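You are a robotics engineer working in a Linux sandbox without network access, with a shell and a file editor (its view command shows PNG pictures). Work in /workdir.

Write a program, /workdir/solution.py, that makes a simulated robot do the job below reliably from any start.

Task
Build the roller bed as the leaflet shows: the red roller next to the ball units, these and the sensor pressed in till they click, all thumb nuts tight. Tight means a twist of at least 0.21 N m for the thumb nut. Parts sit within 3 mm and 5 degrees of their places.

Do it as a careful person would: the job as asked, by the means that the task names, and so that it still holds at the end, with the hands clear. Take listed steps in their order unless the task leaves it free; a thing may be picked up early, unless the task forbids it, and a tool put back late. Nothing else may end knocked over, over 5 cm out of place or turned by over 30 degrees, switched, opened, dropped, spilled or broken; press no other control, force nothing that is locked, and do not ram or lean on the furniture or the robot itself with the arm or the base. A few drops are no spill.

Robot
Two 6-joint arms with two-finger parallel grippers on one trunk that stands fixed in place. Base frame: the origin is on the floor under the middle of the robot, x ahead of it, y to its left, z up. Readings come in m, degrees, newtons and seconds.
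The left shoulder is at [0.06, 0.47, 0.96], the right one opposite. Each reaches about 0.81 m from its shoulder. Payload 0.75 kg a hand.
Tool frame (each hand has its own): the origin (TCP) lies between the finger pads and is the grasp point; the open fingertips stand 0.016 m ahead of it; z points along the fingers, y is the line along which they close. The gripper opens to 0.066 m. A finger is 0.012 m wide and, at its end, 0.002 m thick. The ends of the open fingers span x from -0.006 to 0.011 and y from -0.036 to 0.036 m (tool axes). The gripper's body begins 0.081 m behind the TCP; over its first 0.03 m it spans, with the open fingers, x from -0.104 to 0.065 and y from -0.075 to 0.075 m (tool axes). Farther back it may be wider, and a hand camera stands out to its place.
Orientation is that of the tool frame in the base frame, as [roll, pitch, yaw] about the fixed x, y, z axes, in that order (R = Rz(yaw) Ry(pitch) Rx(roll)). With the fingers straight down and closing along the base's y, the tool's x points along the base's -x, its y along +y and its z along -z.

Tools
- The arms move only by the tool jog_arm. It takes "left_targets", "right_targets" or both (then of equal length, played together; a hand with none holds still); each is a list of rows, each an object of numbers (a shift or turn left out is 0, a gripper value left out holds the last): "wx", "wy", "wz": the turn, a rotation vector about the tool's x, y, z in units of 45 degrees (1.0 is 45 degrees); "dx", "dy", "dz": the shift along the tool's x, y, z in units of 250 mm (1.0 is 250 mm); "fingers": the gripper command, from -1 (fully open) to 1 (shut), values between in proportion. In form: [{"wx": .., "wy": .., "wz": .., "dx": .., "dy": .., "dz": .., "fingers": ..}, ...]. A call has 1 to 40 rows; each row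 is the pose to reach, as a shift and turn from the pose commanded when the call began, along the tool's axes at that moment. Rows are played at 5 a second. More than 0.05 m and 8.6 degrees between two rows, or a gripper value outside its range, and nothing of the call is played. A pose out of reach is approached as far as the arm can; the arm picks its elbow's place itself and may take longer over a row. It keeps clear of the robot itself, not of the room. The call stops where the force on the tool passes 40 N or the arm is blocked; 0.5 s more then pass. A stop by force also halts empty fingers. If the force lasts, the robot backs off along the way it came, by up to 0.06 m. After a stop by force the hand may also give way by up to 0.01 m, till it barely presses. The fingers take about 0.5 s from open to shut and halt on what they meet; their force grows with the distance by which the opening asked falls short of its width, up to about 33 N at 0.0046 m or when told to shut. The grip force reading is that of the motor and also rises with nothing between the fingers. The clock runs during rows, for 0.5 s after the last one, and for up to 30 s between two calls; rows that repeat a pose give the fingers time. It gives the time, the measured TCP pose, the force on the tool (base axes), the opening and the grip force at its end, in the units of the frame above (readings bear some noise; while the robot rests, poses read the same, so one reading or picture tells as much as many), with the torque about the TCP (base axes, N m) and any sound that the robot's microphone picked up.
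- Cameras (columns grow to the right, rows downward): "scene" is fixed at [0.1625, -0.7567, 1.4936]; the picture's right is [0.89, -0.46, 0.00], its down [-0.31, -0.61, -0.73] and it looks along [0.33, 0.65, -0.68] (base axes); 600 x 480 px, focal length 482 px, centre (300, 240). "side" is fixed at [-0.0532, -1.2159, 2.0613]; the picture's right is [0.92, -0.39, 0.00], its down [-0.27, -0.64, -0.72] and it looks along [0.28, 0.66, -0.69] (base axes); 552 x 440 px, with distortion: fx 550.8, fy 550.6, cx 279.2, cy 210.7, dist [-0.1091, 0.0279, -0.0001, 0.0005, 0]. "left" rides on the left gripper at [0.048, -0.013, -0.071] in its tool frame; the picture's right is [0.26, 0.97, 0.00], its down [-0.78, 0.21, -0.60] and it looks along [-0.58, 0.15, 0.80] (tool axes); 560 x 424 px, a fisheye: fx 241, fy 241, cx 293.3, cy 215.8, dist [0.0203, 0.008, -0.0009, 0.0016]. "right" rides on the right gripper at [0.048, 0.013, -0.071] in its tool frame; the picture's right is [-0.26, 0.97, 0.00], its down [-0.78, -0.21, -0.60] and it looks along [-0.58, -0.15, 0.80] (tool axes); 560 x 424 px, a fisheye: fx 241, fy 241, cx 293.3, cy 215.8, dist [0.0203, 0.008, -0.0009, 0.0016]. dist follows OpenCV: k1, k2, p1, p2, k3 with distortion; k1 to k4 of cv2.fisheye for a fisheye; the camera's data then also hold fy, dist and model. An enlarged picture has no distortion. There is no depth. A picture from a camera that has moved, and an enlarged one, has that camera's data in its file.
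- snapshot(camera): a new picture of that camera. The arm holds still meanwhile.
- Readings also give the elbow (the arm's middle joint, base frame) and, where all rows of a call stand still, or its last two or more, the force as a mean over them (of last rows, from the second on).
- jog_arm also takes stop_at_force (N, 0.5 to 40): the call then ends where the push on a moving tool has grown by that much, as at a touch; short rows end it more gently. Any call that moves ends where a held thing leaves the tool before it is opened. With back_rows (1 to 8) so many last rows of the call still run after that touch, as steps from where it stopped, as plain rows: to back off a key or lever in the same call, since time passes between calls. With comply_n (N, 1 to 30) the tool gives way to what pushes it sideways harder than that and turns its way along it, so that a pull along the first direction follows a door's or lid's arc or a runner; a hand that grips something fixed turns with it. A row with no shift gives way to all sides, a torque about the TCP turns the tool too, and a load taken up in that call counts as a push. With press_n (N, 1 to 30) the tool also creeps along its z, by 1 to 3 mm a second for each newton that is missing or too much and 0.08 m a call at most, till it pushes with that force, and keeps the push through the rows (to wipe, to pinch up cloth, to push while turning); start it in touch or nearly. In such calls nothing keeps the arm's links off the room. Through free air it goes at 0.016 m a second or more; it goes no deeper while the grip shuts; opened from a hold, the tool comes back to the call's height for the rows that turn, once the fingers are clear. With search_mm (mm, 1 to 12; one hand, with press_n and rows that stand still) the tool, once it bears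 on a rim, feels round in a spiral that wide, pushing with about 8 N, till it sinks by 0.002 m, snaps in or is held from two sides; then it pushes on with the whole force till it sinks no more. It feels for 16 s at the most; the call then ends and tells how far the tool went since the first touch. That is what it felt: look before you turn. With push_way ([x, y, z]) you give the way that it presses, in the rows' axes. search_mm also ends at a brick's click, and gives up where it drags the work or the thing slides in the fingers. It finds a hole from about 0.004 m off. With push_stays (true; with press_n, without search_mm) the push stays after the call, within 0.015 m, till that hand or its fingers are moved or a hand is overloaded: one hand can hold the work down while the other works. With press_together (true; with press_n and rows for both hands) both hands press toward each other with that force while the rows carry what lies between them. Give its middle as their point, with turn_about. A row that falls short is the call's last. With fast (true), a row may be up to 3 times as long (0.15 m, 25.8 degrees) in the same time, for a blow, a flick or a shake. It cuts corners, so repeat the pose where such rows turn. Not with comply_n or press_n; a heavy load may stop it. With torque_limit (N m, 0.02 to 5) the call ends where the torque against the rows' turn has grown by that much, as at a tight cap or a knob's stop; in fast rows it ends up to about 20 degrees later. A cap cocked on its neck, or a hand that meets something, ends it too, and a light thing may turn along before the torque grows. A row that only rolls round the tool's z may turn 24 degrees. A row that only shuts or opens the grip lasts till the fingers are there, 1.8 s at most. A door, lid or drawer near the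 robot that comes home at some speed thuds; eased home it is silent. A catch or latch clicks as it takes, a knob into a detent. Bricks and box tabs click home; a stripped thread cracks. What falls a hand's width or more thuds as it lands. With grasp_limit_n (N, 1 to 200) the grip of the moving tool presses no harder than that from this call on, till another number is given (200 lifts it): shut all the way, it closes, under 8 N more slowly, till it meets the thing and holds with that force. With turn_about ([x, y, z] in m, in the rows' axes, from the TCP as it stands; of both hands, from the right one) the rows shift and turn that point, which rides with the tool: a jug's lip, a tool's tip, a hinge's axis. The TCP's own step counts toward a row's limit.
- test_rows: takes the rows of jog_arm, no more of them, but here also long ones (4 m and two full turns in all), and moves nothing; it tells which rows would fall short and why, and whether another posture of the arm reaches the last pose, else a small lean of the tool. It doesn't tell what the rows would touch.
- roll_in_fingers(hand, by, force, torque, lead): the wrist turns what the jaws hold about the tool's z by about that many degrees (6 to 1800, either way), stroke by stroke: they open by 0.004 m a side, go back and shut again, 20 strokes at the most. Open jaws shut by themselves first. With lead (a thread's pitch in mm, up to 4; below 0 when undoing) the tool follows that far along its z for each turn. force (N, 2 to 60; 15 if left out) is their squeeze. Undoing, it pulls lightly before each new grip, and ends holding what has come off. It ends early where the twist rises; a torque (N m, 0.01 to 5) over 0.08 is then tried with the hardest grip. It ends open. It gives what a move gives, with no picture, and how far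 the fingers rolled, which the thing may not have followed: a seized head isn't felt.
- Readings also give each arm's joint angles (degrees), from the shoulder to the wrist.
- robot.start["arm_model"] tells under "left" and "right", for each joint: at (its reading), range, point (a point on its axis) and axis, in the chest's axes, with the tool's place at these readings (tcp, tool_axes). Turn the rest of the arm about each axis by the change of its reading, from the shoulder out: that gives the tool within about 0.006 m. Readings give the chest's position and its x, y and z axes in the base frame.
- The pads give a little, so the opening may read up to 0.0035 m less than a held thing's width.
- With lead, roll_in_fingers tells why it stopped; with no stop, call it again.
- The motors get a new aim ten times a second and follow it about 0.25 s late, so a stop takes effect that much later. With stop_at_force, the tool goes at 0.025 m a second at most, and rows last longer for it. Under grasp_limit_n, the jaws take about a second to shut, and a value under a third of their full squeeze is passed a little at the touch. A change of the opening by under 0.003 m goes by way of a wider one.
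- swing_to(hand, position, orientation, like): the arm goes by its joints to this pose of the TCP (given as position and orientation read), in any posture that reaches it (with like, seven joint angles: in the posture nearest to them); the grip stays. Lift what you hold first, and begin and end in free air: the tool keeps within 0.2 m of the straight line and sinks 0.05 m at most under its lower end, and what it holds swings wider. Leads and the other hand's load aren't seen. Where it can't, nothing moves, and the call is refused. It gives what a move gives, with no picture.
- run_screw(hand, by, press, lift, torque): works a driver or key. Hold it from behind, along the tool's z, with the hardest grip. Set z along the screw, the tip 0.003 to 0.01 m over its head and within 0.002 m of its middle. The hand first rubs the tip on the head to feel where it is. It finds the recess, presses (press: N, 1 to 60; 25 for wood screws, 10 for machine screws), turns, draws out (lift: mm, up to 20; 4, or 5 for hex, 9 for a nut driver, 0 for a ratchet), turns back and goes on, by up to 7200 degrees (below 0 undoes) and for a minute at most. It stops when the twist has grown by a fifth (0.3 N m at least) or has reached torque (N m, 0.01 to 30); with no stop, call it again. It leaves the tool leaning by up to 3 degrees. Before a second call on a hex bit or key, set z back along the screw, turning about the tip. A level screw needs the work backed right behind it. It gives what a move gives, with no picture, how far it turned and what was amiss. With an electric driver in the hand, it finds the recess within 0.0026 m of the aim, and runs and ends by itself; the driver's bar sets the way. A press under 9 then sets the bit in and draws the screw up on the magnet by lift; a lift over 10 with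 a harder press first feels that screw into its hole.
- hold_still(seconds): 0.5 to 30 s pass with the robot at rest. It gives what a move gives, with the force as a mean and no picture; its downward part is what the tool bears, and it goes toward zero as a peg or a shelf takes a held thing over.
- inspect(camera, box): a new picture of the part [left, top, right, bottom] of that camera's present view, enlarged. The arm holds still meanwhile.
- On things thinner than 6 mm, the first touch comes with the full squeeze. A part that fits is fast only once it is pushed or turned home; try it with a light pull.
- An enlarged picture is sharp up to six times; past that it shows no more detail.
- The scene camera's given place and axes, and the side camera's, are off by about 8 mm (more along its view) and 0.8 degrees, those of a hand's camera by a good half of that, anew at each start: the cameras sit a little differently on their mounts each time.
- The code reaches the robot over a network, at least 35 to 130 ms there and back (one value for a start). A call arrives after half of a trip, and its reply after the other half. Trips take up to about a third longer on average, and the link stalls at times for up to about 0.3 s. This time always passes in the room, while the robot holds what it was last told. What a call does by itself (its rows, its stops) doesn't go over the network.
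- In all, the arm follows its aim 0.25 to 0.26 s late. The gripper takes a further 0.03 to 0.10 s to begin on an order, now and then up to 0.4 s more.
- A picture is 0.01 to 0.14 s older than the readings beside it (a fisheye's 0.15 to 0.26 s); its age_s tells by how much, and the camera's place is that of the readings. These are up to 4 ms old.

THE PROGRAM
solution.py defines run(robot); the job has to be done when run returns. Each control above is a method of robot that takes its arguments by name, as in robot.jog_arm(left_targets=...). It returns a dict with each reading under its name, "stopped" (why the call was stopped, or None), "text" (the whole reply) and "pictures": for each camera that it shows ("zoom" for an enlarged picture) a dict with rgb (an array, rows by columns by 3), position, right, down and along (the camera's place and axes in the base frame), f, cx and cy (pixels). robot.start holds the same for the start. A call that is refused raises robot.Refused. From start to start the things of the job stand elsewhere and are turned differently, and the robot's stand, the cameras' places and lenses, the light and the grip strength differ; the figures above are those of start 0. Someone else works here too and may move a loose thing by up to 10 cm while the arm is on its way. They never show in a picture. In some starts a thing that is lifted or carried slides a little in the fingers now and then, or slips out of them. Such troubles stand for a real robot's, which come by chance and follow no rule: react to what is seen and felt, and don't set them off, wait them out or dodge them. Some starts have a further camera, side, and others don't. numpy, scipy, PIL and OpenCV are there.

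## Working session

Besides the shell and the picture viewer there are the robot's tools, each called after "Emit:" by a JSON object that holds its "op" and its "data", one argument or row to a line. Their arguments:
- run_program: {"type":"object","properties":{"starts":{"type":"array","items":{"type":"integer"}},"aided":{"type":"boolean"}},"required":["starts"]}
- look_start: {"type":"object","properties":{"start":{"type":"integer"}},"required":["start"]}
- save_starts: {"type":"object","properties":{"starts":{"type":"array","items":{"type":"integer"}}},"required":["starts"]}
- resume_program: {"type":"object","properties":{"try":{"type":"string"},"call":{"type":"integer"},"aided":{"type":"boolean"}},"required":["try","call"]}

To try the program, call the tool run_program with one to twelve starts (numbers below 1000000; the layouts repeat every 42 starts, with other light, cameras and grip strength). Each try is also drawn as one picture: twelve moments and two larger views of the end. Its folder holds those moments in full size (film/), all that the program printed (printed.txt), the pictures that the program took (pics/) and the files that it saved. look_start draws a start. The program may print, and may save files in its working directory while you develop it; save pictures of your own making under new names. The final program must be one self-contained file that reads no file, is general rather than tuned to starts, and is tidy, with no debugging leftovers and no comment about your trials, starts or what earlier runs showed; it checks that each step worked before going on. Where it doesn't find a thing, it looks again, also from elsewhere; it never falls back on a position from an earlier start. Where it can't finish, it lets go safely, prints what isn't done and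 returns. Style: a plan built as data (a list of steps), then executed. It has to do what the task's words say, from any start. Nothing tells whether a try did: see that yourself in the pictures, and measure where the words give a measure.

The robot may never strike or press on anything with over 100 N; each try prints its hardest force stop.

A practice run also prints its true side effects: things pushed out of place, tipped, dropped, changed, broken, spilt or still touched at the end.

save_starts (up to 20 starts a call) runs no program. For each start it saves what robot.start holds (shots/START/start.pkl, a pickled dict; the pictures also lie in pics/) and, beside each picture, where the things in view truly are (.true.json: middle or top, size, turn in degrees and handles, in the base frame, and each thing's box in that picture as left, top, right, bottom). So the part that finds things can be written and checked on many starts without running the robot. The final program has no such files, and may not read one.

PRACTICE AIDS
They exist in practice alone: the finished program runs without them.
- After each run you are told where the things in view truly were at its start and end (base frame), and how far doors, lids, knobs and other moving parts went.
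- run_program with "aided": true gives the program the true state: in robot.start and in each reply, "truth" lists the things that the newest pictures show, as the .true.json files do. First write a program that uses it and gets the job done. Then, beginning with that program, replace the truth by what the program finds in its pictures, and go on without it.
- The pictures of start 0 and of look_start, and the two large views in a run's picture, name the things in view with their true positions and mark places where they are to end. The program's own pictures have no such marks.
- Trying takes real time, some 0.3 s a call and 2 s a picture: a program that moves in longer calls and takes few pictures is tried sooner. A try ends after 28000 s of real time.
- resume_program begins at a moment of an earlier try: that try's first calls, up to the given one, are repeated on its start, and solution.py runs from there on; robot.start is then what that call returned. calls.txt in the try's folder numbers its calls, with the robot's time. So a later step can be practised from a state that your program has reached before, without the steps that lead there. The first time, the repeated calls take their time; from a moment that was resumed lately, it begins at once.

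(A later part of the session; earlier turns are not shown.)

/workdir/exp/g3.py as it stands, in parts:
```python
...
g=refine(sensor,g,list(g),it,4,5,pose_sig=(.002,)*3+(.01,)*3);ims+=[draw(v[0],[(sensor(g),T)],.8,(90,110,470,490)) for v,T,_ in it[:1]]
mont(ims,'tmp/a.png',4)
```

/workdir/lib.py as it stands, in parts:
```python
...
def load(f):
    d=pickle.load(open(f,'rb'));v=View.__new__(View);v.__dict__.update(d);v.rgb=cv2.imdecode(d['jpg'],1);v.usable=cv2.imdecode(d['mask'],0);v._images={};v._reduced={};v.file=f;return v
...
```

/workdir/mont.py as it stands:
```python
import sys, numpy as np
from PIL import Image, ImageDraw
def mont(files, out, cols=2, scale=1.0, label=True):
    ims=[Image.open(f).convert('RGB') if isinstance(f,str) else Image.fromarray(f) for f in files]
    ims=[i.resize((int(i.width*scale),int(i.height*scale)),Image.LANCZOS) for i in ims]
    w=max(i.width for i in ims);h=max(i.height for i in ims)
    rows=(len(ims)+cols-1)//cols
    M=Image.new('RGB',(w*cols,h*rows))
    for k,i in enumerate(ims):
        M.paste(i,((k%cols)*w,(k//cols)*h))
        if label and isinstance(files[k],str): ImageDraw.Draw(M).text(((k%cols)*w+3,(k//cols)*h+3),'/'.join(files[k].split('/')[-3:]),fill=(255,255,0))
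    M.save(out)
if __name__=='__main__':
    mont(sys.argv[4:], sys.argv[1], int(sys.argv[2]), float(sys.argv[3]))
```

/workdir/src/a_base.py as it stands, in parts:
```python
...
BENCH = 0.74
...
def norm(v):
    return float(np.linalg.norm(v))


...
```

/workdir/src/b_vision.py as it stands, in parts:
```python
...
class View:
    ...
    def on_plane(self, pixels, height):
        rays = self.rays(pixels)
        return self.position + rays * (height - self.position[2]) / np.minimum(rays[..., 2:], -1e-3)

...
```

```bash
cd /workdir && cat src/b_vision.py
```

```text
# ---------------------------------------------------------------- pictures

GREY, GREEN, BLUE, RED, YELLOW = range(5)
CHANNELS = np.array([[0.58, 0.58, 0.58], [-1.4, 2.8, -1.4], [1.2, 0.0, -1.2]])


class View:
    """A picture, its lens and the camera's pose (x right, y down, z along)."""

    def __init__(self, picture):
        self.rgb = np.ascontiguousarray(picture["rgb"], dtype=np.uint8)
        self.focal = np.array([picture["f"], picture.get("fy", picture["f"])], float)
        self.centre = np.array([picture["cx"], picture["cy"]], float) - 0.5
        self.model = picture.get("model")
        self.dist = picture.get("dist")
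        axes = np.column_stack([picture[k] for k in ("right", "down", "along")])
        self.pose = pose(picture["position"], Rotation.from_matrix(axes).as_matrix())
        self.usable = np.ones(self.rgb.shape[:2], np.uint8)
        if self.model == "fisheye":
            self.usable[:] = 0
            cv2.circle(self.usable, tuple(int(c) for c in self.centre), int(1.12 * self.focal[0]), 1, -1)
        self._images, self._reduced = {}, {}

    @property
    def position(self):
        return self.pose[:3, 3]

    def at_scale(self, point, scale):
        """The same view with fewer, quieter pixels: about so many for each mm at that point."""
        own = self.focal[0] * MM / max((point - self.position) @ self.pose[:3, 2], 0.03)
        if self.model == "fisheye":
            own = self.focal[0] * MM / norm(point - self.position)
        times = round(2 * own / scale) / 2
        if times <= 1:
            return self
        if times not in self._reduced:
            small = self._reduced[times] = copy.copy(self)
            size = tuple(int(n / times) for n in self.usable.shape[::-1])
            small.rgb = cv2.resize(self.rgb, size, interpolation=cv2.INTER_AREA)
            small.usable = cv2.resize(self.usable, size, interpolation=cv2.INTER_NEAREST)
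            ratio = np.divide(size, self.usable.shape[::-1])
            small.focal, small.centre = self.focal * ratio, (self.centre + 0.5) * ratio - 0.5
            small._images, small._reduced = {}, {}
        return self._reduced[times]

    def paint(self, image, points, value):
        """Fills in the outline of a convex body."""
        outline = np.round(8 * np.clip(self.project(points), -3000, 3000)).astype(np.int32)
        cv2.fillConvexPoly(image, cv2.convexHull(outline), value, shift=3)

    def _bent(self, r):
        if self.model == "fisheye":
            a = np.arctan(r)
            return a * np.polyval([*self.dist[::-1], 1.0], a * a)
        if self.model:
            r2 = np.minimum(r * r, 1.0)
            return r * (1 + self.dist[0] * r2 + self.dist[1] * r2 * r2)
        return r

    def project(self, points):
        local = (np.asarray(points) - self.position) @ self.pose[:3, :3]
        flat = local[..., :2] / np.maximum(local[..., 2:], 1e-3)
        if self.model:
            r = np.linalg.norm(flat, axis=-1, keepdims=True) + 1e-9
            flat = flat * self._bent(r) / r
        return flat * self.focal + self.centre

    def rays(self, pixels):
        flat = (np.asarray(pixels, float) - self.centre) / self.focal
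        seen = np.linalg.norm(flat, axis=-1, keepdims=True) + 1e-9
        table = np.tan(np.linspace(0, 1.45, 600))
        flat = flat * np.interp(seen, self._bent(table), table) / seen
        return unit(np.concatenate([flat, np.ones_like(seen)], -1)) @ self.pose[:3, :3].T

    def on_plane(self, pixels, height):
        rays = self.rays(pixels)
        return self.position + rays * (height - self.position[2]) / np.minimum(rays[..., 2:], -1e-3)

    def shows(self, pixels, border=3):
        h, w = self.usable.shape
        u, v = np.round(pixels[..., 0]).astype(int), np.round(pixels[..., 1]).astype(int)
        inside = (u >= border) & (v >= border) & (u < w - border) & (v < h - border)
        return inside & (self.usable[np.clip(v, 0, h - 1), np.clip(u, 0, w - 1)] > 0)

    @property
    def tints(self):
        """For each pixel, which of the colours that tell the things apart it has."""
        if "tints" not in self._images:
            light = np.log(cv2.GaussianBlur(self.rgb, (0, 0), 0.8).astype(np.float32) + 8)
            r, b = light[..., 0] - light[..., 1], light[..., 2] - light[..., 1]
            self._images["tints"] = np.select([b > 0.22, b < -0.8, r > 0.5, (r + b < -0.2) & (np.abs(b + 0.2) < 0.22)],
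                                              [BLUE, YELLOW, RED, GREEN], GREY).astype(np.uint8)
        return self._images["tints"]

    def smooth(self, sigma):
        """The picture blurred, on a scale that makes shade and light count alike and brings out faint tints."""
        if sigma not in self._images:
            mixed = cv2.transform(20 * np.sqrt(self.rgb.astype(np.float32) + 15), CHANNELS)
            self._images[sigma] = cv2.GaussianBlur(mixed, (0, 0), sigma)
        return self._images[sigma]

    def steps_across(self, pixels, normals, offsets, sigma=0.8):
        """Strength of the colour step at these offsets along each normal, averaged along the edge."""
        image = self.smooth(sigma)
        along = normals[:, ::-1] * [1.5 * sigma, -1.5 * sigma]
        line = pixels[:, None] + normals[:, None] * np.r_[offsets[0] - 1, offsets, offsets[-1] + 1][:, None]
        colour = sum(sample(image, line + k * along[:, None]) for k in (-1, 0, 1)) / 3
        return np.linalg.norm(colour[:, 2:] - colour[:, :-2], axis=-1)


def sample(image, pixels, how=cv2.INTER_LINEAR):
    pixels = pixels.astype(np.float32)
    return cv2.remap(image, pixels[..., 0], pixels[..., 1], how, borderMode=cv2.BORDER_REPLICATE)


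def box_points(xs, ys, zs, spacing=14):
    """Points on the faces of a box given in mm."""
    axes = [np.linspace(a, b, 2 + int(abs(b - a) / spacing)) for a, b in (xs, ys, zs)]
    points = np.stack(np.meshgrid(*axes), -1).reshape(-1, 3)
    return points[((points == points.min(0)) | (points == points.max(0))).any(1)] * MM


class Shape:
    """Edges of a part, and the boxes and upright cylinders that can hide edges."""

    def __init__(self, spacing):
        self.spacing = spacing * MM
        self.points, self.tangents = np.zeros((0, 3)), np.zeros((0, 3))
        self.boxes, self.cylinders, self.barrels, self.balls = [], [], [], []

    def _add(self, points, tangents):
        self.points = np.vstack([self.points, points])
        self.tangents = np.vstack([self.tangents, unit(tangents)])

    def _fractions(self, length, least=1):
        n = max(least, int(round(length / self.spacing)))
        return (np.arange(n)[:, None] + 0.5) / n

    def lines(self, *corners):
        corners = np.array(corners, float) * MM
        for a, b in zip(corners, corners[1:]):
            points = a + (b - a) * self._fractions(norm(b - a))
            self._add(points, np.tile(b - a, (len(points), 1)))

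    def circle(self, r, z, x=0, y=0):
        a = 2 * np.pi * self._fractions(2 * np.pi * r * MM, 16)[:, 0]
        self._add(np.c_[x + r * np.cos(a), y + r * np.sin(a), z + 0 * a] * MM, np.c_[-np.sin(a), np.cos(a), 0 * a])

    def box(self, xs, ys, zs):
        self.boxes.append(np.sort(np.array([xs, ys, zs], float), axis=1).T * MM)

    def rectangle(self, xs, ys, z):
        self.lines(*[(xs[i], ys[j], z) for i, j in ((0, 0), (1, 0), (1, 1), (0, 1), (0, 0))])

    def rounded(self, half_x, half_y, r, z):
        corners = [(np.sign(np.cos(middle)) * (half_x - r) + r * np.cos(a),
                    np.sign(np.sin(middle)) * (half_y - r) + r * np.sin(a), z)
                   for middle in np.arange(45, 360, 90) * DEG for a in middle + np.linspace(-45, 45, 4) * DEG]
        self.lines(*corners, corners[0])

    def cylinder(self, r, z0, z1, x=0, y=0, outline=True):
        self.cylinders.append(np.array([x, y, r, z0, z1]) * MM)
        if outline:
            self.barrels.append(self.cylinders[-1])

    def edges(self, eye):
        """Points and tangents of the fixed edges and of the outlines seen from eye."""
        points, tangents = [self.points], [self.tangents]
        for x, y, r, z0, z1 in self.barrels:
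            away = np.hypot(eye[0] - x, eye[1] - y)
            if away > 1.5 * r:
                z = z0 + (z1 - z0) * self._fractions(z1 - z0, 4)[:, 0]
                for side in (-1, 1):
                    a = heading(eye[:2] - (x, y)) + side * np.arccos(r / away)
                    points.append(np.c_[0 * z + x + r * np.cos(a), 0 * z + y + r * np.sin(a), z])
                    tangents.append(np.tile(UP, (len(z), 1)))
        for z, r in self.balls:
            sight = eye - z * UP
            a = np.linspace(0, 2 * np.pi, 24, endpoint=False)
            ring = np.c_[np.cos(a), np.sin(a), 0 * a] @ rot_between(UP, unit(sight)).T
            k = r / norm(sight)
            points.append(z * UP + r * (k * unit(sight) + np.sqrt(1 - k * k) * ring))
            tangents.append(np.cross(unit(sight), ring))
        return np.vstack(points), np.vstack(tangents)

    def hides(self, points, eye, grow=-0.3 * MM):
        """Which of the points have a solid between them and the eye."""
        way = eye - points
        way[np.abs(way) < 1e-9] = 1e-9
        hidden = np.zeros(len(points), bool)
        for low, high in self.boxes:
            a, b = (low - grow - points) / way, (high + grow - points) / way
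            hidden |= np.maximum(np.minimum(a, b).max(1), 0) < np.minimum(np.maximum(a, b).min(1), 1)
        for x, y, r, z0, z1 in self.cylinders:
            flat = points[:, :2] - (x, y)
            square = (way[:, :2] ** 2).sum(1)
            mid = -(flat * way[:, :2]).sum(1) / square
            half = np.sqrt(np.maximum(mid ** 2 - ((flat ** 2).sum(1) - (r + grow) ** 2) / square, 0))
            a, b = (z0 - grow - points[:, 2]) / way[:, 2], (z1 + grow - points[:, 2]) / way[:, 2]
            enter = np.maximum(np.maximum(np.minimum(a, b), mid - half), 0)
            hidden |= enter < np.minimum(np.minimum(np.maximum(a, b), mid + half), 1)
        return hidden

    def solids(self):
        """For each solid, points spread over its surface."""
        points = [box_points(*(np.transpose(box) / MM)) for box in self.boxes]
        for x, y, r, z0, z1 in self.cylinders:
            points.append(np.array([(x + r * np.cos(a), y + r * np.sin(a), z) for a in np.arange(16) * np.pi / 8
                                    for z in np.linspace(z0, z1, 2 + int((z1 - z0) / 0.015))]))
        return points

    def distance(self, points):
        """Distance of the points from the solids, negative inside."""
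        best = np.full(len(points), np.inf)
        gaps = [np.maximum(low - points, points - high) for low, high in self.boxes]
        gaps += [np.c_[np.hypot(points[:, 0] - x, points[:, 1] - y) - r,
                       np.maximum(z0 - points[:, 2], points[:, 2] - z1)] for x, y, r, z0, z1 in self.cylinders]
        for gap in gaps:
            best = np.minimum(best, np.linalg.norm(np.maximum(gap, 0), axis=1) + np.minimum(gap.max(1), 0))
        return best


def visible_edges(view, shape, T, others=()):
    """The edge points of a shape at pose T that the view shows: own, pixel and pixel normal."""
    eye = apply(inv(T), view.position)
    own, tangents = shape.edges(eye)
    points = apply(T, own)
    pixels = view.project(points)
    keep = np.flatnonzero(view.shows(pixels))
    keep = keep[~shape.hides(own[keep], eye)]
    for other, place in others:
        back = inv(place)
        keep = keep[~other.hides(apply(back, points[keep]), apply(back, view.position), 0.0)]
    sight = unit(points[keep] - view.position)
    tangents = tangents[keep] @ T[:3, :3].T
    along = unit(view.project(points[keep] + 1e-4 * tangents) - pixels[keep])
    across = np.abs((sight * tangents).sum(1)) < 0.97
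    return own[keep][across], pixels[keep][across], (along[:, ::-1] * [1, -1])[across]


def edge_score(views, shape, T, others=(), reach=1):
    """How well the pictures bear out the shape's edges (0 to 1), and how many points were tried."""
    marks = []
    for view in views:
        _, pixels, normals = visible_edges(view, shape, T, others)
        if len(pixels):
            across = view.steps_across(pixels, normals, np.arange(-reach - 1, reach + 2))
            peaks = across[:, 1:-1] * (across[:, 1:-1] >= np.maximum(across[:, 2:], across[:, :-2]))
            along = view.steps_across(pixels, normals[:, ::-1] * [1, -1], np.zeros(1))[:, 0]
            marks.append(np.clip((peaks.max(1) - 1.5 * along - 3) / 9, 0, 1))
    marks = np.concatenate(marks) if marks else np.zeros(0)
    return (float(marks.mean()) if len(marks) else 0.0), len(marks)


class Fit:
    """A pose found from edges; information is the inverse covariance of its twist."""

    def __init__(self, T, information, score, count):
        self.pose, self.information, self.score, self.count = T, information, score, count


def fit_edges(views, shape, guess, spread, reaches=(8, 5, 3, 2), others=(), start=None):
    """Draws the shape's edges onto colour steps. spread: the guess's six sigmas or its covariance."""
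    spread = np.asarray(spread, float)
    prior = np.diag(spread ** -2) if spread.ndim == 1 else np.linalg.inv(spread)
    T, information = guess if start is None else start, np.zeros((6, 6))
    for reach in reaches:
        rows, places, strengths = [], [], []
        offsets = np.arange(-reach - 1, reach + 2)
        for view in views:
            own, pixels, normals = visible_edges(view, shape, T, others)
            if not len(own):
                continue
            g = view.steps_across(pixels, normals, offsets)
            before, here, after = g[:, :-2], g[:, 1:-1], g[:, 2:]
            peak = (here >= before) & (here > after)
            places.append(offsets[1:-1] + peak * 0.5 * (after - before) / np.maximum(2 * here - before - after, 1e-3))
            strengths.append(peak * np.clip(here - 3, 0, None) / (here + 12))
            points = apply(T, own)
            slope = np.stack([((view.project(points + 1e-5 * e) - pixels) * normals).sum(1) / 1e-5
                              for e in np.eye(3)], 1)
            rows.append(np.c_[slope, np.cross(points - T[:3, 3], slope)])
        if not rows:
            break
        J, places, strengths = np.vstack(rows), np.vstack(places), np.vstack(strengths)
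        step, drift = np.zeros(6), twist_between(guess, T)
        noise = 0.5 * (1 + len(J) / 60)
        for sigma in np.maximum(np.array([0.7, 0.55, 0.4, 0.3, 0.25]) * reach, 0.7):
            weight = strengths * np.exp(-0.5 * ((places - (J @ step)[:, None]) / sigma) ** 2)
            total = weight.sum(1)
            aim = (weight * places).sum(1) / (total + 1e-9)
            trust = total / (total + 0.25) / noise
            information = (J.T * trust) @ J
            step = np.linalg.solve(information + prior, (J.T * trust) @ aim - prior @ drift)
        T = nudged(T, step)
    return Fit(T, information, *edge_score(views, shape, T, others))


def search_edges(view, shape, poses, shifts, blur=2.5):
    """For each pose, the shift at which most of its edges meet edges of like direction; best first."""
    image = view.smooth(0.8)
    gx, gy = cv2.Sobel(image, cv2.CV_32F, 1, 0) / 4, cv2.Sobel(image, cv2.CV_32F, 0, 1) / 4
    xx, xy, yy = (gx * gx).sum(2), (gx * gy).sum(2), (gy * gy).sum(2)
    strength = np.log(np.sqrt(xx + yy) + 4)
    strength = np.clip((strength - cv2.GaussianBlur(strength, (0, 0), 2) - 0.08) / 0.25, 0, 1) * view.usable
    angle = 0.5 * np.arctan2(2 * xy, xx - yy)
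    maps = np.array([cv2.GaussianBlur(strength * np.square(np.square(np.square(np.cos(angle - a)))), (0, 0), blur)
                     for a in np.float32(np.arange(8) * np.pi / 8)])
    maps = np.pad((maps - 0.5 * np.roll(maps, 4, 0))[:, 1:-1, 1:-1], ((0, 0), (1, 1), (1, 1)))
    found = []
    for T in poses:
        eye = apply(inv(T), view.position)
        own, tangents = shape.edges(eye)
        keep = np.flatnonzero(~shape.hides(own, eye))
        keep = keep[::1 + len(keep) // 300]
        points = apply(T, own[keep])
        along = view.project(points + 1e-4 * tangents[keep] @ T[:3, :3].T) - view.project(points)
        kind = np.round(np.arctan2(-along[:, 0], along[:, 1]) / np.pi * 8).astype(int) % 8
        pixels = np.clip(np.round(view.project(points + shifts[:, None])), 0, np.array(maps.shape[:0:-1]) - 1)
        marks = maps[kind, pixels[..., 1].astype(int), pixels[..., 0].astype(int)].mean(1)
        found.append((marks.max(), shifted(T, shifts[marks.argmax()])))
    return [T for _, T in sorted(found, key=lambda item: -item[0])]


def grid(half_x, half_y, step):
    return np.array([(x, y, 0) for x in np.arange(-half_x, half_x + 1e-9, step)
                     for y in np.arange(-half_y, half_y + 1e-9, step)])
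```

```bash
cd /workdir && ls; ls -d tries/* 2>/dev/null | head -50; grep -rh "STOPPED" --include=log.txt . 2>/dev/null | sed 's/^\[[^]]*\] //' | sed 's/[0-9.]\+/N/g' | sort | uniq -c | sort -rn | head; cat lg rng
```

```text
__pycache__
build.sh
dev.py
exp
lg
lib.py
mock.py
mont.py
pics
py
rng
runs
sc.py
shots
show.py
solution.py
src
start0
tab.py
tmp
      3 STOPPED jog_arm stopped in row N (right hand): the held thing left the tool; the commanded pose is now the measured one
      2 STOPPED jog_arm stopped in row N (right hand): the force on the tool passed its limit at N N (the readings are from after the stop); the commanded pose is now the measured one
      1 STOPPED roll_in_fingers the twist at the wrist rose to the torque asked for
      1 STOPPED roll_in_fingers the grip shut on nothing
      1 STOPPED jog_arm stopped in row N (left hand): the held thing left the tool; the commanded pose is now the measured one
      1 STOPPED jog_arm stopped in row N (left hand): the force on the tool passed its limit at N N (the readings are from after the stop); the commanded pose is now the measured one
#!/bin/sh
# lg run start [grep -v pattern]
grep -v -E "${3:-NOTHING}" /workdir/runs/$1_start$2/log.txt | sed -E 's/ +/ /g; s/\[ /[/g; s/ \]/]/g; s/\. / /g; s/\.\]/]/g'
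#!/bin/sh
# rng run start from to [exclude]
/workdir/lg $1 $2 "$5" | awk -v a=$3 -v b=$4 '{n=substr($1,2)+0} n>=a && n<=b' | cut -c1-${W:-150}
```

```bash
cd /workdir && ls runs | tr '\n' ' '; ls -t exp | head -20; for f in $(ls -t exp/x*.py | head -3); do echo "== $f"; cat $f | head -70; done; nproc; free -g
```

```text
002_start0 003_start0 004_start0 004_start1 004_start2 005_start0 005_start12 005_start2 006_start0 006_start10 007_start0 008_start10 008_start2 008_start8 009_start8 010_start0 010_start100 010_start16 010_start58 011_start0 012_start16 012_start48 012_start58 012_start6 013_start85 013_start86 013_start87 013_start88 013_start90 013_start91 013_start92 013_start93 014_start136 014_start138 014_start139 014_start140 014_start143 014_start145 015_start0 015_start11 015_start8 016_start8 017_start8 x0.py
t1o.py
t1.py
p3.py
p2.py
p1.py
pl.py
w.py
worlds
m11.py
m10.py
m9.py
m9s.py
m4.py
m8.py
m7.py
m6.py
m5.py
m3.py
m2.py
== exp/x0.py
KINDS={'steel roller':STEEL_ROLLER,'brake roller':RED_ROLLER,'guide rail':RAIL,'ball unit':BALL_UNIT,'pallet sensor':SENSOR,'thumb nut':NUT,'roller rest':REST,'nut board':BOARD}
NAMES={id(globals()[k]):k for k in 'FRAME BOARD REST LEAFLET SENSOR BALL_UNIT NUT RED_ROLLER STEEL_ROLLER RAIL'.split()}
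def from_truth(ts):
    out=[]
    for t in ts:
        k=KINDS.get(t['name'])
        if k is None: continue
        R=rot_z(t['yaw']*DEG)
        if 'roller' in t['name'] and k is not REST: R=R@rot_x(np.pi/2)
        out.append(Thing(k,pose(np.array(t['centre'])-R@k.middle,R)))
    return out
def tw(A,B): return twist_between(A,B)*np.repeat([1000,1/DEG],3)
START=int(os.getcwd().split('start')[-1]) if 'start' in os.getcwd() else -1
def true_of(f,thing):
    for a,(t,h) in f.held.items(): t.pose=a.tool@h
    c=[t for t in f.robot.truth if KINDS.get(t['name']) is thing.kind and norm(t['centre']-thing.middle)<0.03]
    return ['%s y%.0f t%s'%(np.round(apply(inv(f.frame),t['centre'])*1000),t['yaw'],t.get('tilt')) for t in c]
== exp/x4.py
def run(robot):
    robot=Spy(robot);T0=list(robot.truth);c=Cell(robot);c.calibrate()
    for a in (c.left,c.right):
        P=c.frame[:3,3]+(0.2,a.side*0.05,0.08);c.face(a,P,0.45,a.side*20,55,0,25);keep(a.look(),'leaf',truth=robot.truth,frame=c.frame)
        for k,y in enumerate((0.11,0.33,0.55)):
            for x in (0.7,0.51,0.31)[::(-1)**k]:
                P=np.array([x,y*a.side,BENCH+0.01])
                try: c.face(a,P,0.41,0,8,0,27)
                except Trouble as e: dbg('TROUBLE',P,e);continue
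                keep(a.look(P,0.175),'tile',truth=robot.truth,frame=c.frame,hand=a.hand)
    c.things=[t for t in c.things if t.kind is BACKDROP]+from_truth(T0)+[Thing(LEAFLET,pose(c.frame[:3,3]+(0.11,y,0))) for y in(-.12,.12)]
    for t in sorted(T0,key=lambda t:t['centre'][1]):
        k=KINDS.get(t['name']);P=np.array(t['centre']);a=c.nearer_arm(P)
        if k in(SENSOR,BALL_UNIT) or (k is NUT and (t['tilt']>3 or P[0]>0.5)) or (k in(RED_ROLLER,STEEL_ROLLER) and abs(P[2]-0.761)>0.0005):
            for aside,slant in((-45,32),(45,32)):
                try: c.face(a,P,0.17+k.radius,aside,slant,0,20)
                except Trouble as e: dbg('TROUBLE',P,e);continue
                keep(a.look(P,k.radius+0.02),'study',thing=t,truth=robot.truth,frame=c.frame)
== exp/x3.py
def near(robot,name,p):
    ts=[t for t in robot.truth if name in t['name'] and norm(np.array(t['centre'])-p)<0.05];dbg('TRUTH',[(t['centre'],t['yaw'],t['tilt']) for t in ts])
def nuts(c,robot,lean,studs):
    a=c.right;left=[t for t in c.things if t.kind is NUT]
    for (x,y) in studs:
        goal=lambda: pose(c.on_frame(x,y,72))
        for thing in left:
            try: P,G=plan(c,a,thing,goal(),[lean]);break
            except Trouble: pass
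        left.remove(thing);pick(c,a,thing,P)
        c.travel(a,within_reach(a,shifted(tool_for(c,a,goal(),G),0.03*UP)));c.sight_frame(a);refit(c,a,thing,(.002,)*3+(.1,)*3,tag='inhand')
        T=tool_for(c,a,goal(),G);H=shifted(T,0.003*UP);a.glide(H,0.03);ok=settle({a:H},0.5*MM);state(a,'hover %s'%ok,T)
        keep(a.look(goal()[:3,3],0.025),'hover',items=[('FRAME',c.frame),(NAMES[id(thing.kind)],a.tool@c.held[a][1])])
        for z in (-4,-8):
            a.glide(shifted(T,z*MM*UP),0.01);state(a,'down %d'%z,T)
        refit(c,a,thing,tag='on');dbg('rel goal',tw(goal(),thing.pose));near(robot,'thumb',thing.middle)
        c.held.pop(a);ax=goal()[:3,3]
        def at(ang,dz): return a.solve(shifted(turned_about(T,ax,rot_z(ang*DEG)),dz*UP))
        def lim(s):
            g=0
            while abs(g)<70 and at(g+s*5,0) is not None and at(g+s*5,0)[2]>35*DEG: g+=s*5
            return g
        lo,hi=lim(-1),lim(1);dbg('range',lo,hi)
        for i in range(10):
            dz=a.tool[2,3]-T[2,3] if i==0 else thing.pose[2,3]-ax[2];g0=0
            if i:
                g0=lo+(hi-lo)//45*45;play({a:a.along([at(g,dz) for g in np.linspace(lo,g0,20)])});a.grip(0.0)
            play({a:a.along([at(g,dz) for g in np.linspace(g0,lo,20)],push=np.r_[0,0,-3,0,0,0])});state(a,'turned',shifted(turned_about(T,ax,rot_z(lo*DEG)),0*UP))
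            a.grip(0.036);refit(c,a,thing,tag='turned');dbg('rel goal',tw(goal(),thing.pose)[:3],thing.pose[:2,2]/DEG);near(robot,'thumb',thing.middle)
        if lean==0:
            a.glide(a.tool@pose((0.0038,0,0)));state(a,'centred')
            for i in range(3):
                r=robot.roll_in_fingers(hand=a.hand,by=1080,force=15,torque=0.3,lead=1.0);a.take(r);dbg([l for l in r['text'].split('\n') if not l.startswith(('right_','left_','chest'))]);state(a,'rolled',T)
                thing.pose[2,3]=a.tool[2,3]-T[2,3]+ax[2];refit(c,a,thing,tag='rolled');dbg('rel goal',tw(goal(),thing.pose)[:3]);near(robot,'thumb',thing.middle)
            a.anchored=False;a.command=a.forward(a.read)
        a.glide(within_reach(a,shifted(a.tool,0.05*UP)),0.05)
def rails(c,robot,skews,ys,px):
    for thing,skew,y in zip([t for t in c.things if t.kind is RAIL],skews,ys):
        if thing.pose[1,0]>0: thing.pose=thing.pose@pose(turn=rot_z(np.pi))
        goal=lambda: c.frame@pose((0,y*MM,0.045))
        G={a:pinch(np.array([-a.side*px,0,0.011]),leaning((0 if a.side>0 else np.pi)+a.side*skew[a.side<0]*DEG,skew[2]*DEG)) for a in c.arms};T={};own={}
        hole={a:np.array([-a.side*0.15,0,0.014]) for a in c.arms}
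        for a in c.arms:
            c.travel(a,shifted(thing.pose@G[a],0.05*UP),0.066);refit(c,a,thing,(.002,)*3+(.01,.01,.02),at=apply(thing.pose,hole[a]*0.9),radius=0.045,half=0.012);own[a]=thing.pose;T[a]=thing.pose@G[a];dbg('room',c.hand_room(T[a],0.044,[thing]))
        def both(Ts,n,opening=None,push=None): return play({a:a.along(a.line(Ts[a],n),opening,push,rest=2) for a in c.arms})
        both({a:T[a]@pose((0,0,-0.025)) for a in T},4,0.044);both(T,5);settle(T)
        play({a:[(a.aim(a.q),0.0)]*4 for a in c.arms})
        for a in c.arms: state(a,'shut',T[a]);c.held[a]=(thing,inv(a.tool)@own[a]);a.load=0.6
        both({a:shifted(T[a],0.09*UP) for a in T},8)
        def look():
            for a in c.arms:
                thing.pose=a.tool@c.held[a][1];H=dict(c.held);c.held={a:H[a]};refit(c,a,thing,(.003,)*3+(.05,.2,.03),at=apply(thing.pose,hole[a]*0.92),radius=0.04,tag='inhand');H[a]=c.held[a];c.held=H;state(a,'held');dbg('roll',thing.pose[:2,2]/DEG)
            near(robot,'rail',thing.middle)
        look()
        both({a:shifted(goal()@G[a],0.04*UP) for a in T},16)
        for a in c.arms: c.sight_frame(a)
        look();robot.hold_still(seconds=15);look()
        def at(z):
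            out={}
            for a in c.arms:
                X=goal()@G[a];h=hole[a]*(1,1,0);out[a]=shifted(X,apply(goal(),h)-apply(X@c.held[a][1],h)+z*MM*UP)
            return out
        both(at(30),3);dbg(settle(at(30),0.5*MM))
        for z in (30,24,18,8,0):
            if z<30: both(at(z),4)
            for a in c.arms: state(a,'down %d'%z,at(0)[a])
        look();c.held={}
        play({a:[(a.aim(a.q),0.046)]*3 for a in c.arms})
        for a in c.arms: a.load=0
        both({a:a.tool@pose((0,0,-0.06)) for a in c.arms},5)
2
               total        used        free      shared  buff/cache   available
Mem:               3           0           3           0           0           3
Swap:              0           0           0
```

```bash
cd /workdir && ls runs/015_start0 | head; ls runs/015_start0/v | awk -F_ '{print $2}' | sort | uniq -c; cat sc.py; cat lib.py; grep -n "STOPPED\|STEP\|TROUBLE" runs/015_start0/log.txt | cut -c1-150
```

```text
calls.txt
film
film.png
log.txt
pics
printed.txt
solution.py
v
    210 close.pkl
     70 frame.pkl
     20 seated.pkl
     28 study.pkl
     55 tile.pkl
      3 wider.pkl
"""sc.py out cols size run:start:call,call : kept views by call number"""
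from lib import *
out,cols,size=sys.argv[1],int(sys.argv[2]),int(sys.argv[3]);ims=[]
for p in sys.argv[4:]:
    r,s,n=p.split(':');want=[int(k) for k in n.split(',')]
    for f in sorted(glob.glob(f'runs/{r}_start{s}/v/*')):
        if pickle.load(open(f,'rb'))['call'] in want:
            v=load(f);it=[(globals()[k].shape,T) for k,T in getattr(v,'items',[])]
            im=draw(v,it if not os.environ.get('RAW') else [],size/v.rgb.shape[1]);cv2.putText(im,s+' '+os.path.basename(v.file)[:-4]+' c%d'%v.call,(3,12),0,0.4,(255,255,0));ims.append(im)
mont(ims,out,cols)
import glob,pickle,json,sys,time,os
import numpy as np
np.set_printoptions(precision=2,suppress=True,linewidth=200)
for _f in sorted(glob.glob('/workdir/src/*.py')): exec(compile(open(_f).read(),_f,'exec'))
exec(compile(open('/workdir/exp/fm.py').read(),'fm','exec'))
from mont import mont
def dbg(*a): pass
def keep(*a,**k): pass
def truth(s):
    th={}
    for f in glob.glob(f'/workdir/shots/{s}/pics/*.true.json'):
        for t in json.load(open(f))['things']: th[(t['name'],tuple(t['centre']))]=t
    return list(th.values())
def load(f):
    d=pickle.load(open(f,'rb'));v=View.__new__(View);v.__dict__.update(d);v.rgb=cv2.imdecode(d['jpg'],1);v.usable=cv2.imdecode(d['mask'],0);v._images={};v._reduced={};v.file=f;return v
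def views(pat): return [load(f) for f in sorted(glob.glob(pat))]
56:[79 147 30] STEP press in the sensor
72:[105 210 33] STEP press in the far ball unit
79:[120 236 36] STOPPED jog_arm stopped in row 12 (right hand): the held thing left the tool; the commanded pose is now the measured one
80:[120 236 36] TROUBLE stopped in row 12 (right hand): the held thing left the tool; the commanded pose is now the measured one
97:[151 284 40] STEP press in the near ball unit
118:[216 394 54] STEP lay in roller 1
146:[275 503 59] STEP lay in roller 2
176:[345 626 66] STEP lay in roller 3
193:[385 706 69] STEP lay in roller 4
208:[420 770 72] STEP lay in roller 5
222:[445 818 73] STEP put on the far guide rail
243:[479 888 75] STEP put on the near guide rail
253:[496 924 79] STOPPED jog_arm stopped in row 5 (left hand): the held thing left the tool; the commanded pose is now the measured one
254:[496 924 79] TROUBLE stopped in row 5 (left hand): the held thing left the tool; the commanded pose is now the measured one
284:[589 1081 89] TROUBLE the guide rail does not sit right
309:[634 1152 92] TROUBLE the guide rail does not sit right
310:[634 1152 92] STEP tighten the far left thumb nut
477:[872 1577 106] STEP tighten the far right thumb nut
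582:[1009 1855 111] STEP tighten the near left thumb nut
586:[1014 1871 119] TROUBLE the thumb nut is not under the hand
766:[1236 2277 140] STEP tighten the near right thumb nut
769:[1241 2289 141] TROUBLE the thumb nut is not where it was
```

```bash
cd /workdir && cat > tmp/q.py <<'E'
from lib import *
fs=sorted(glob.glob('runs/015_start0/v/*tile*'))
ims=[]
for f in fs:
    d=pickle.load(open(f,'rb'))
    v=load(f)
    F=d['frame']
    c=v.on_plane(v.centre,BENCH)
    if norm(c-F[:3,3])<0.14:
        im=cv2.resize(v.rgb,(400,400),interpolation=cv2.INTER_AREA);cv2.putText(im,'c%d'%v.call,(3,12),0,0.4,(255,255,0));ims.append(im)
print(len(ims))
mont(ims[:6],'tmp/a.png',3)
E
./py tmp/q.py
```

```text
6
```

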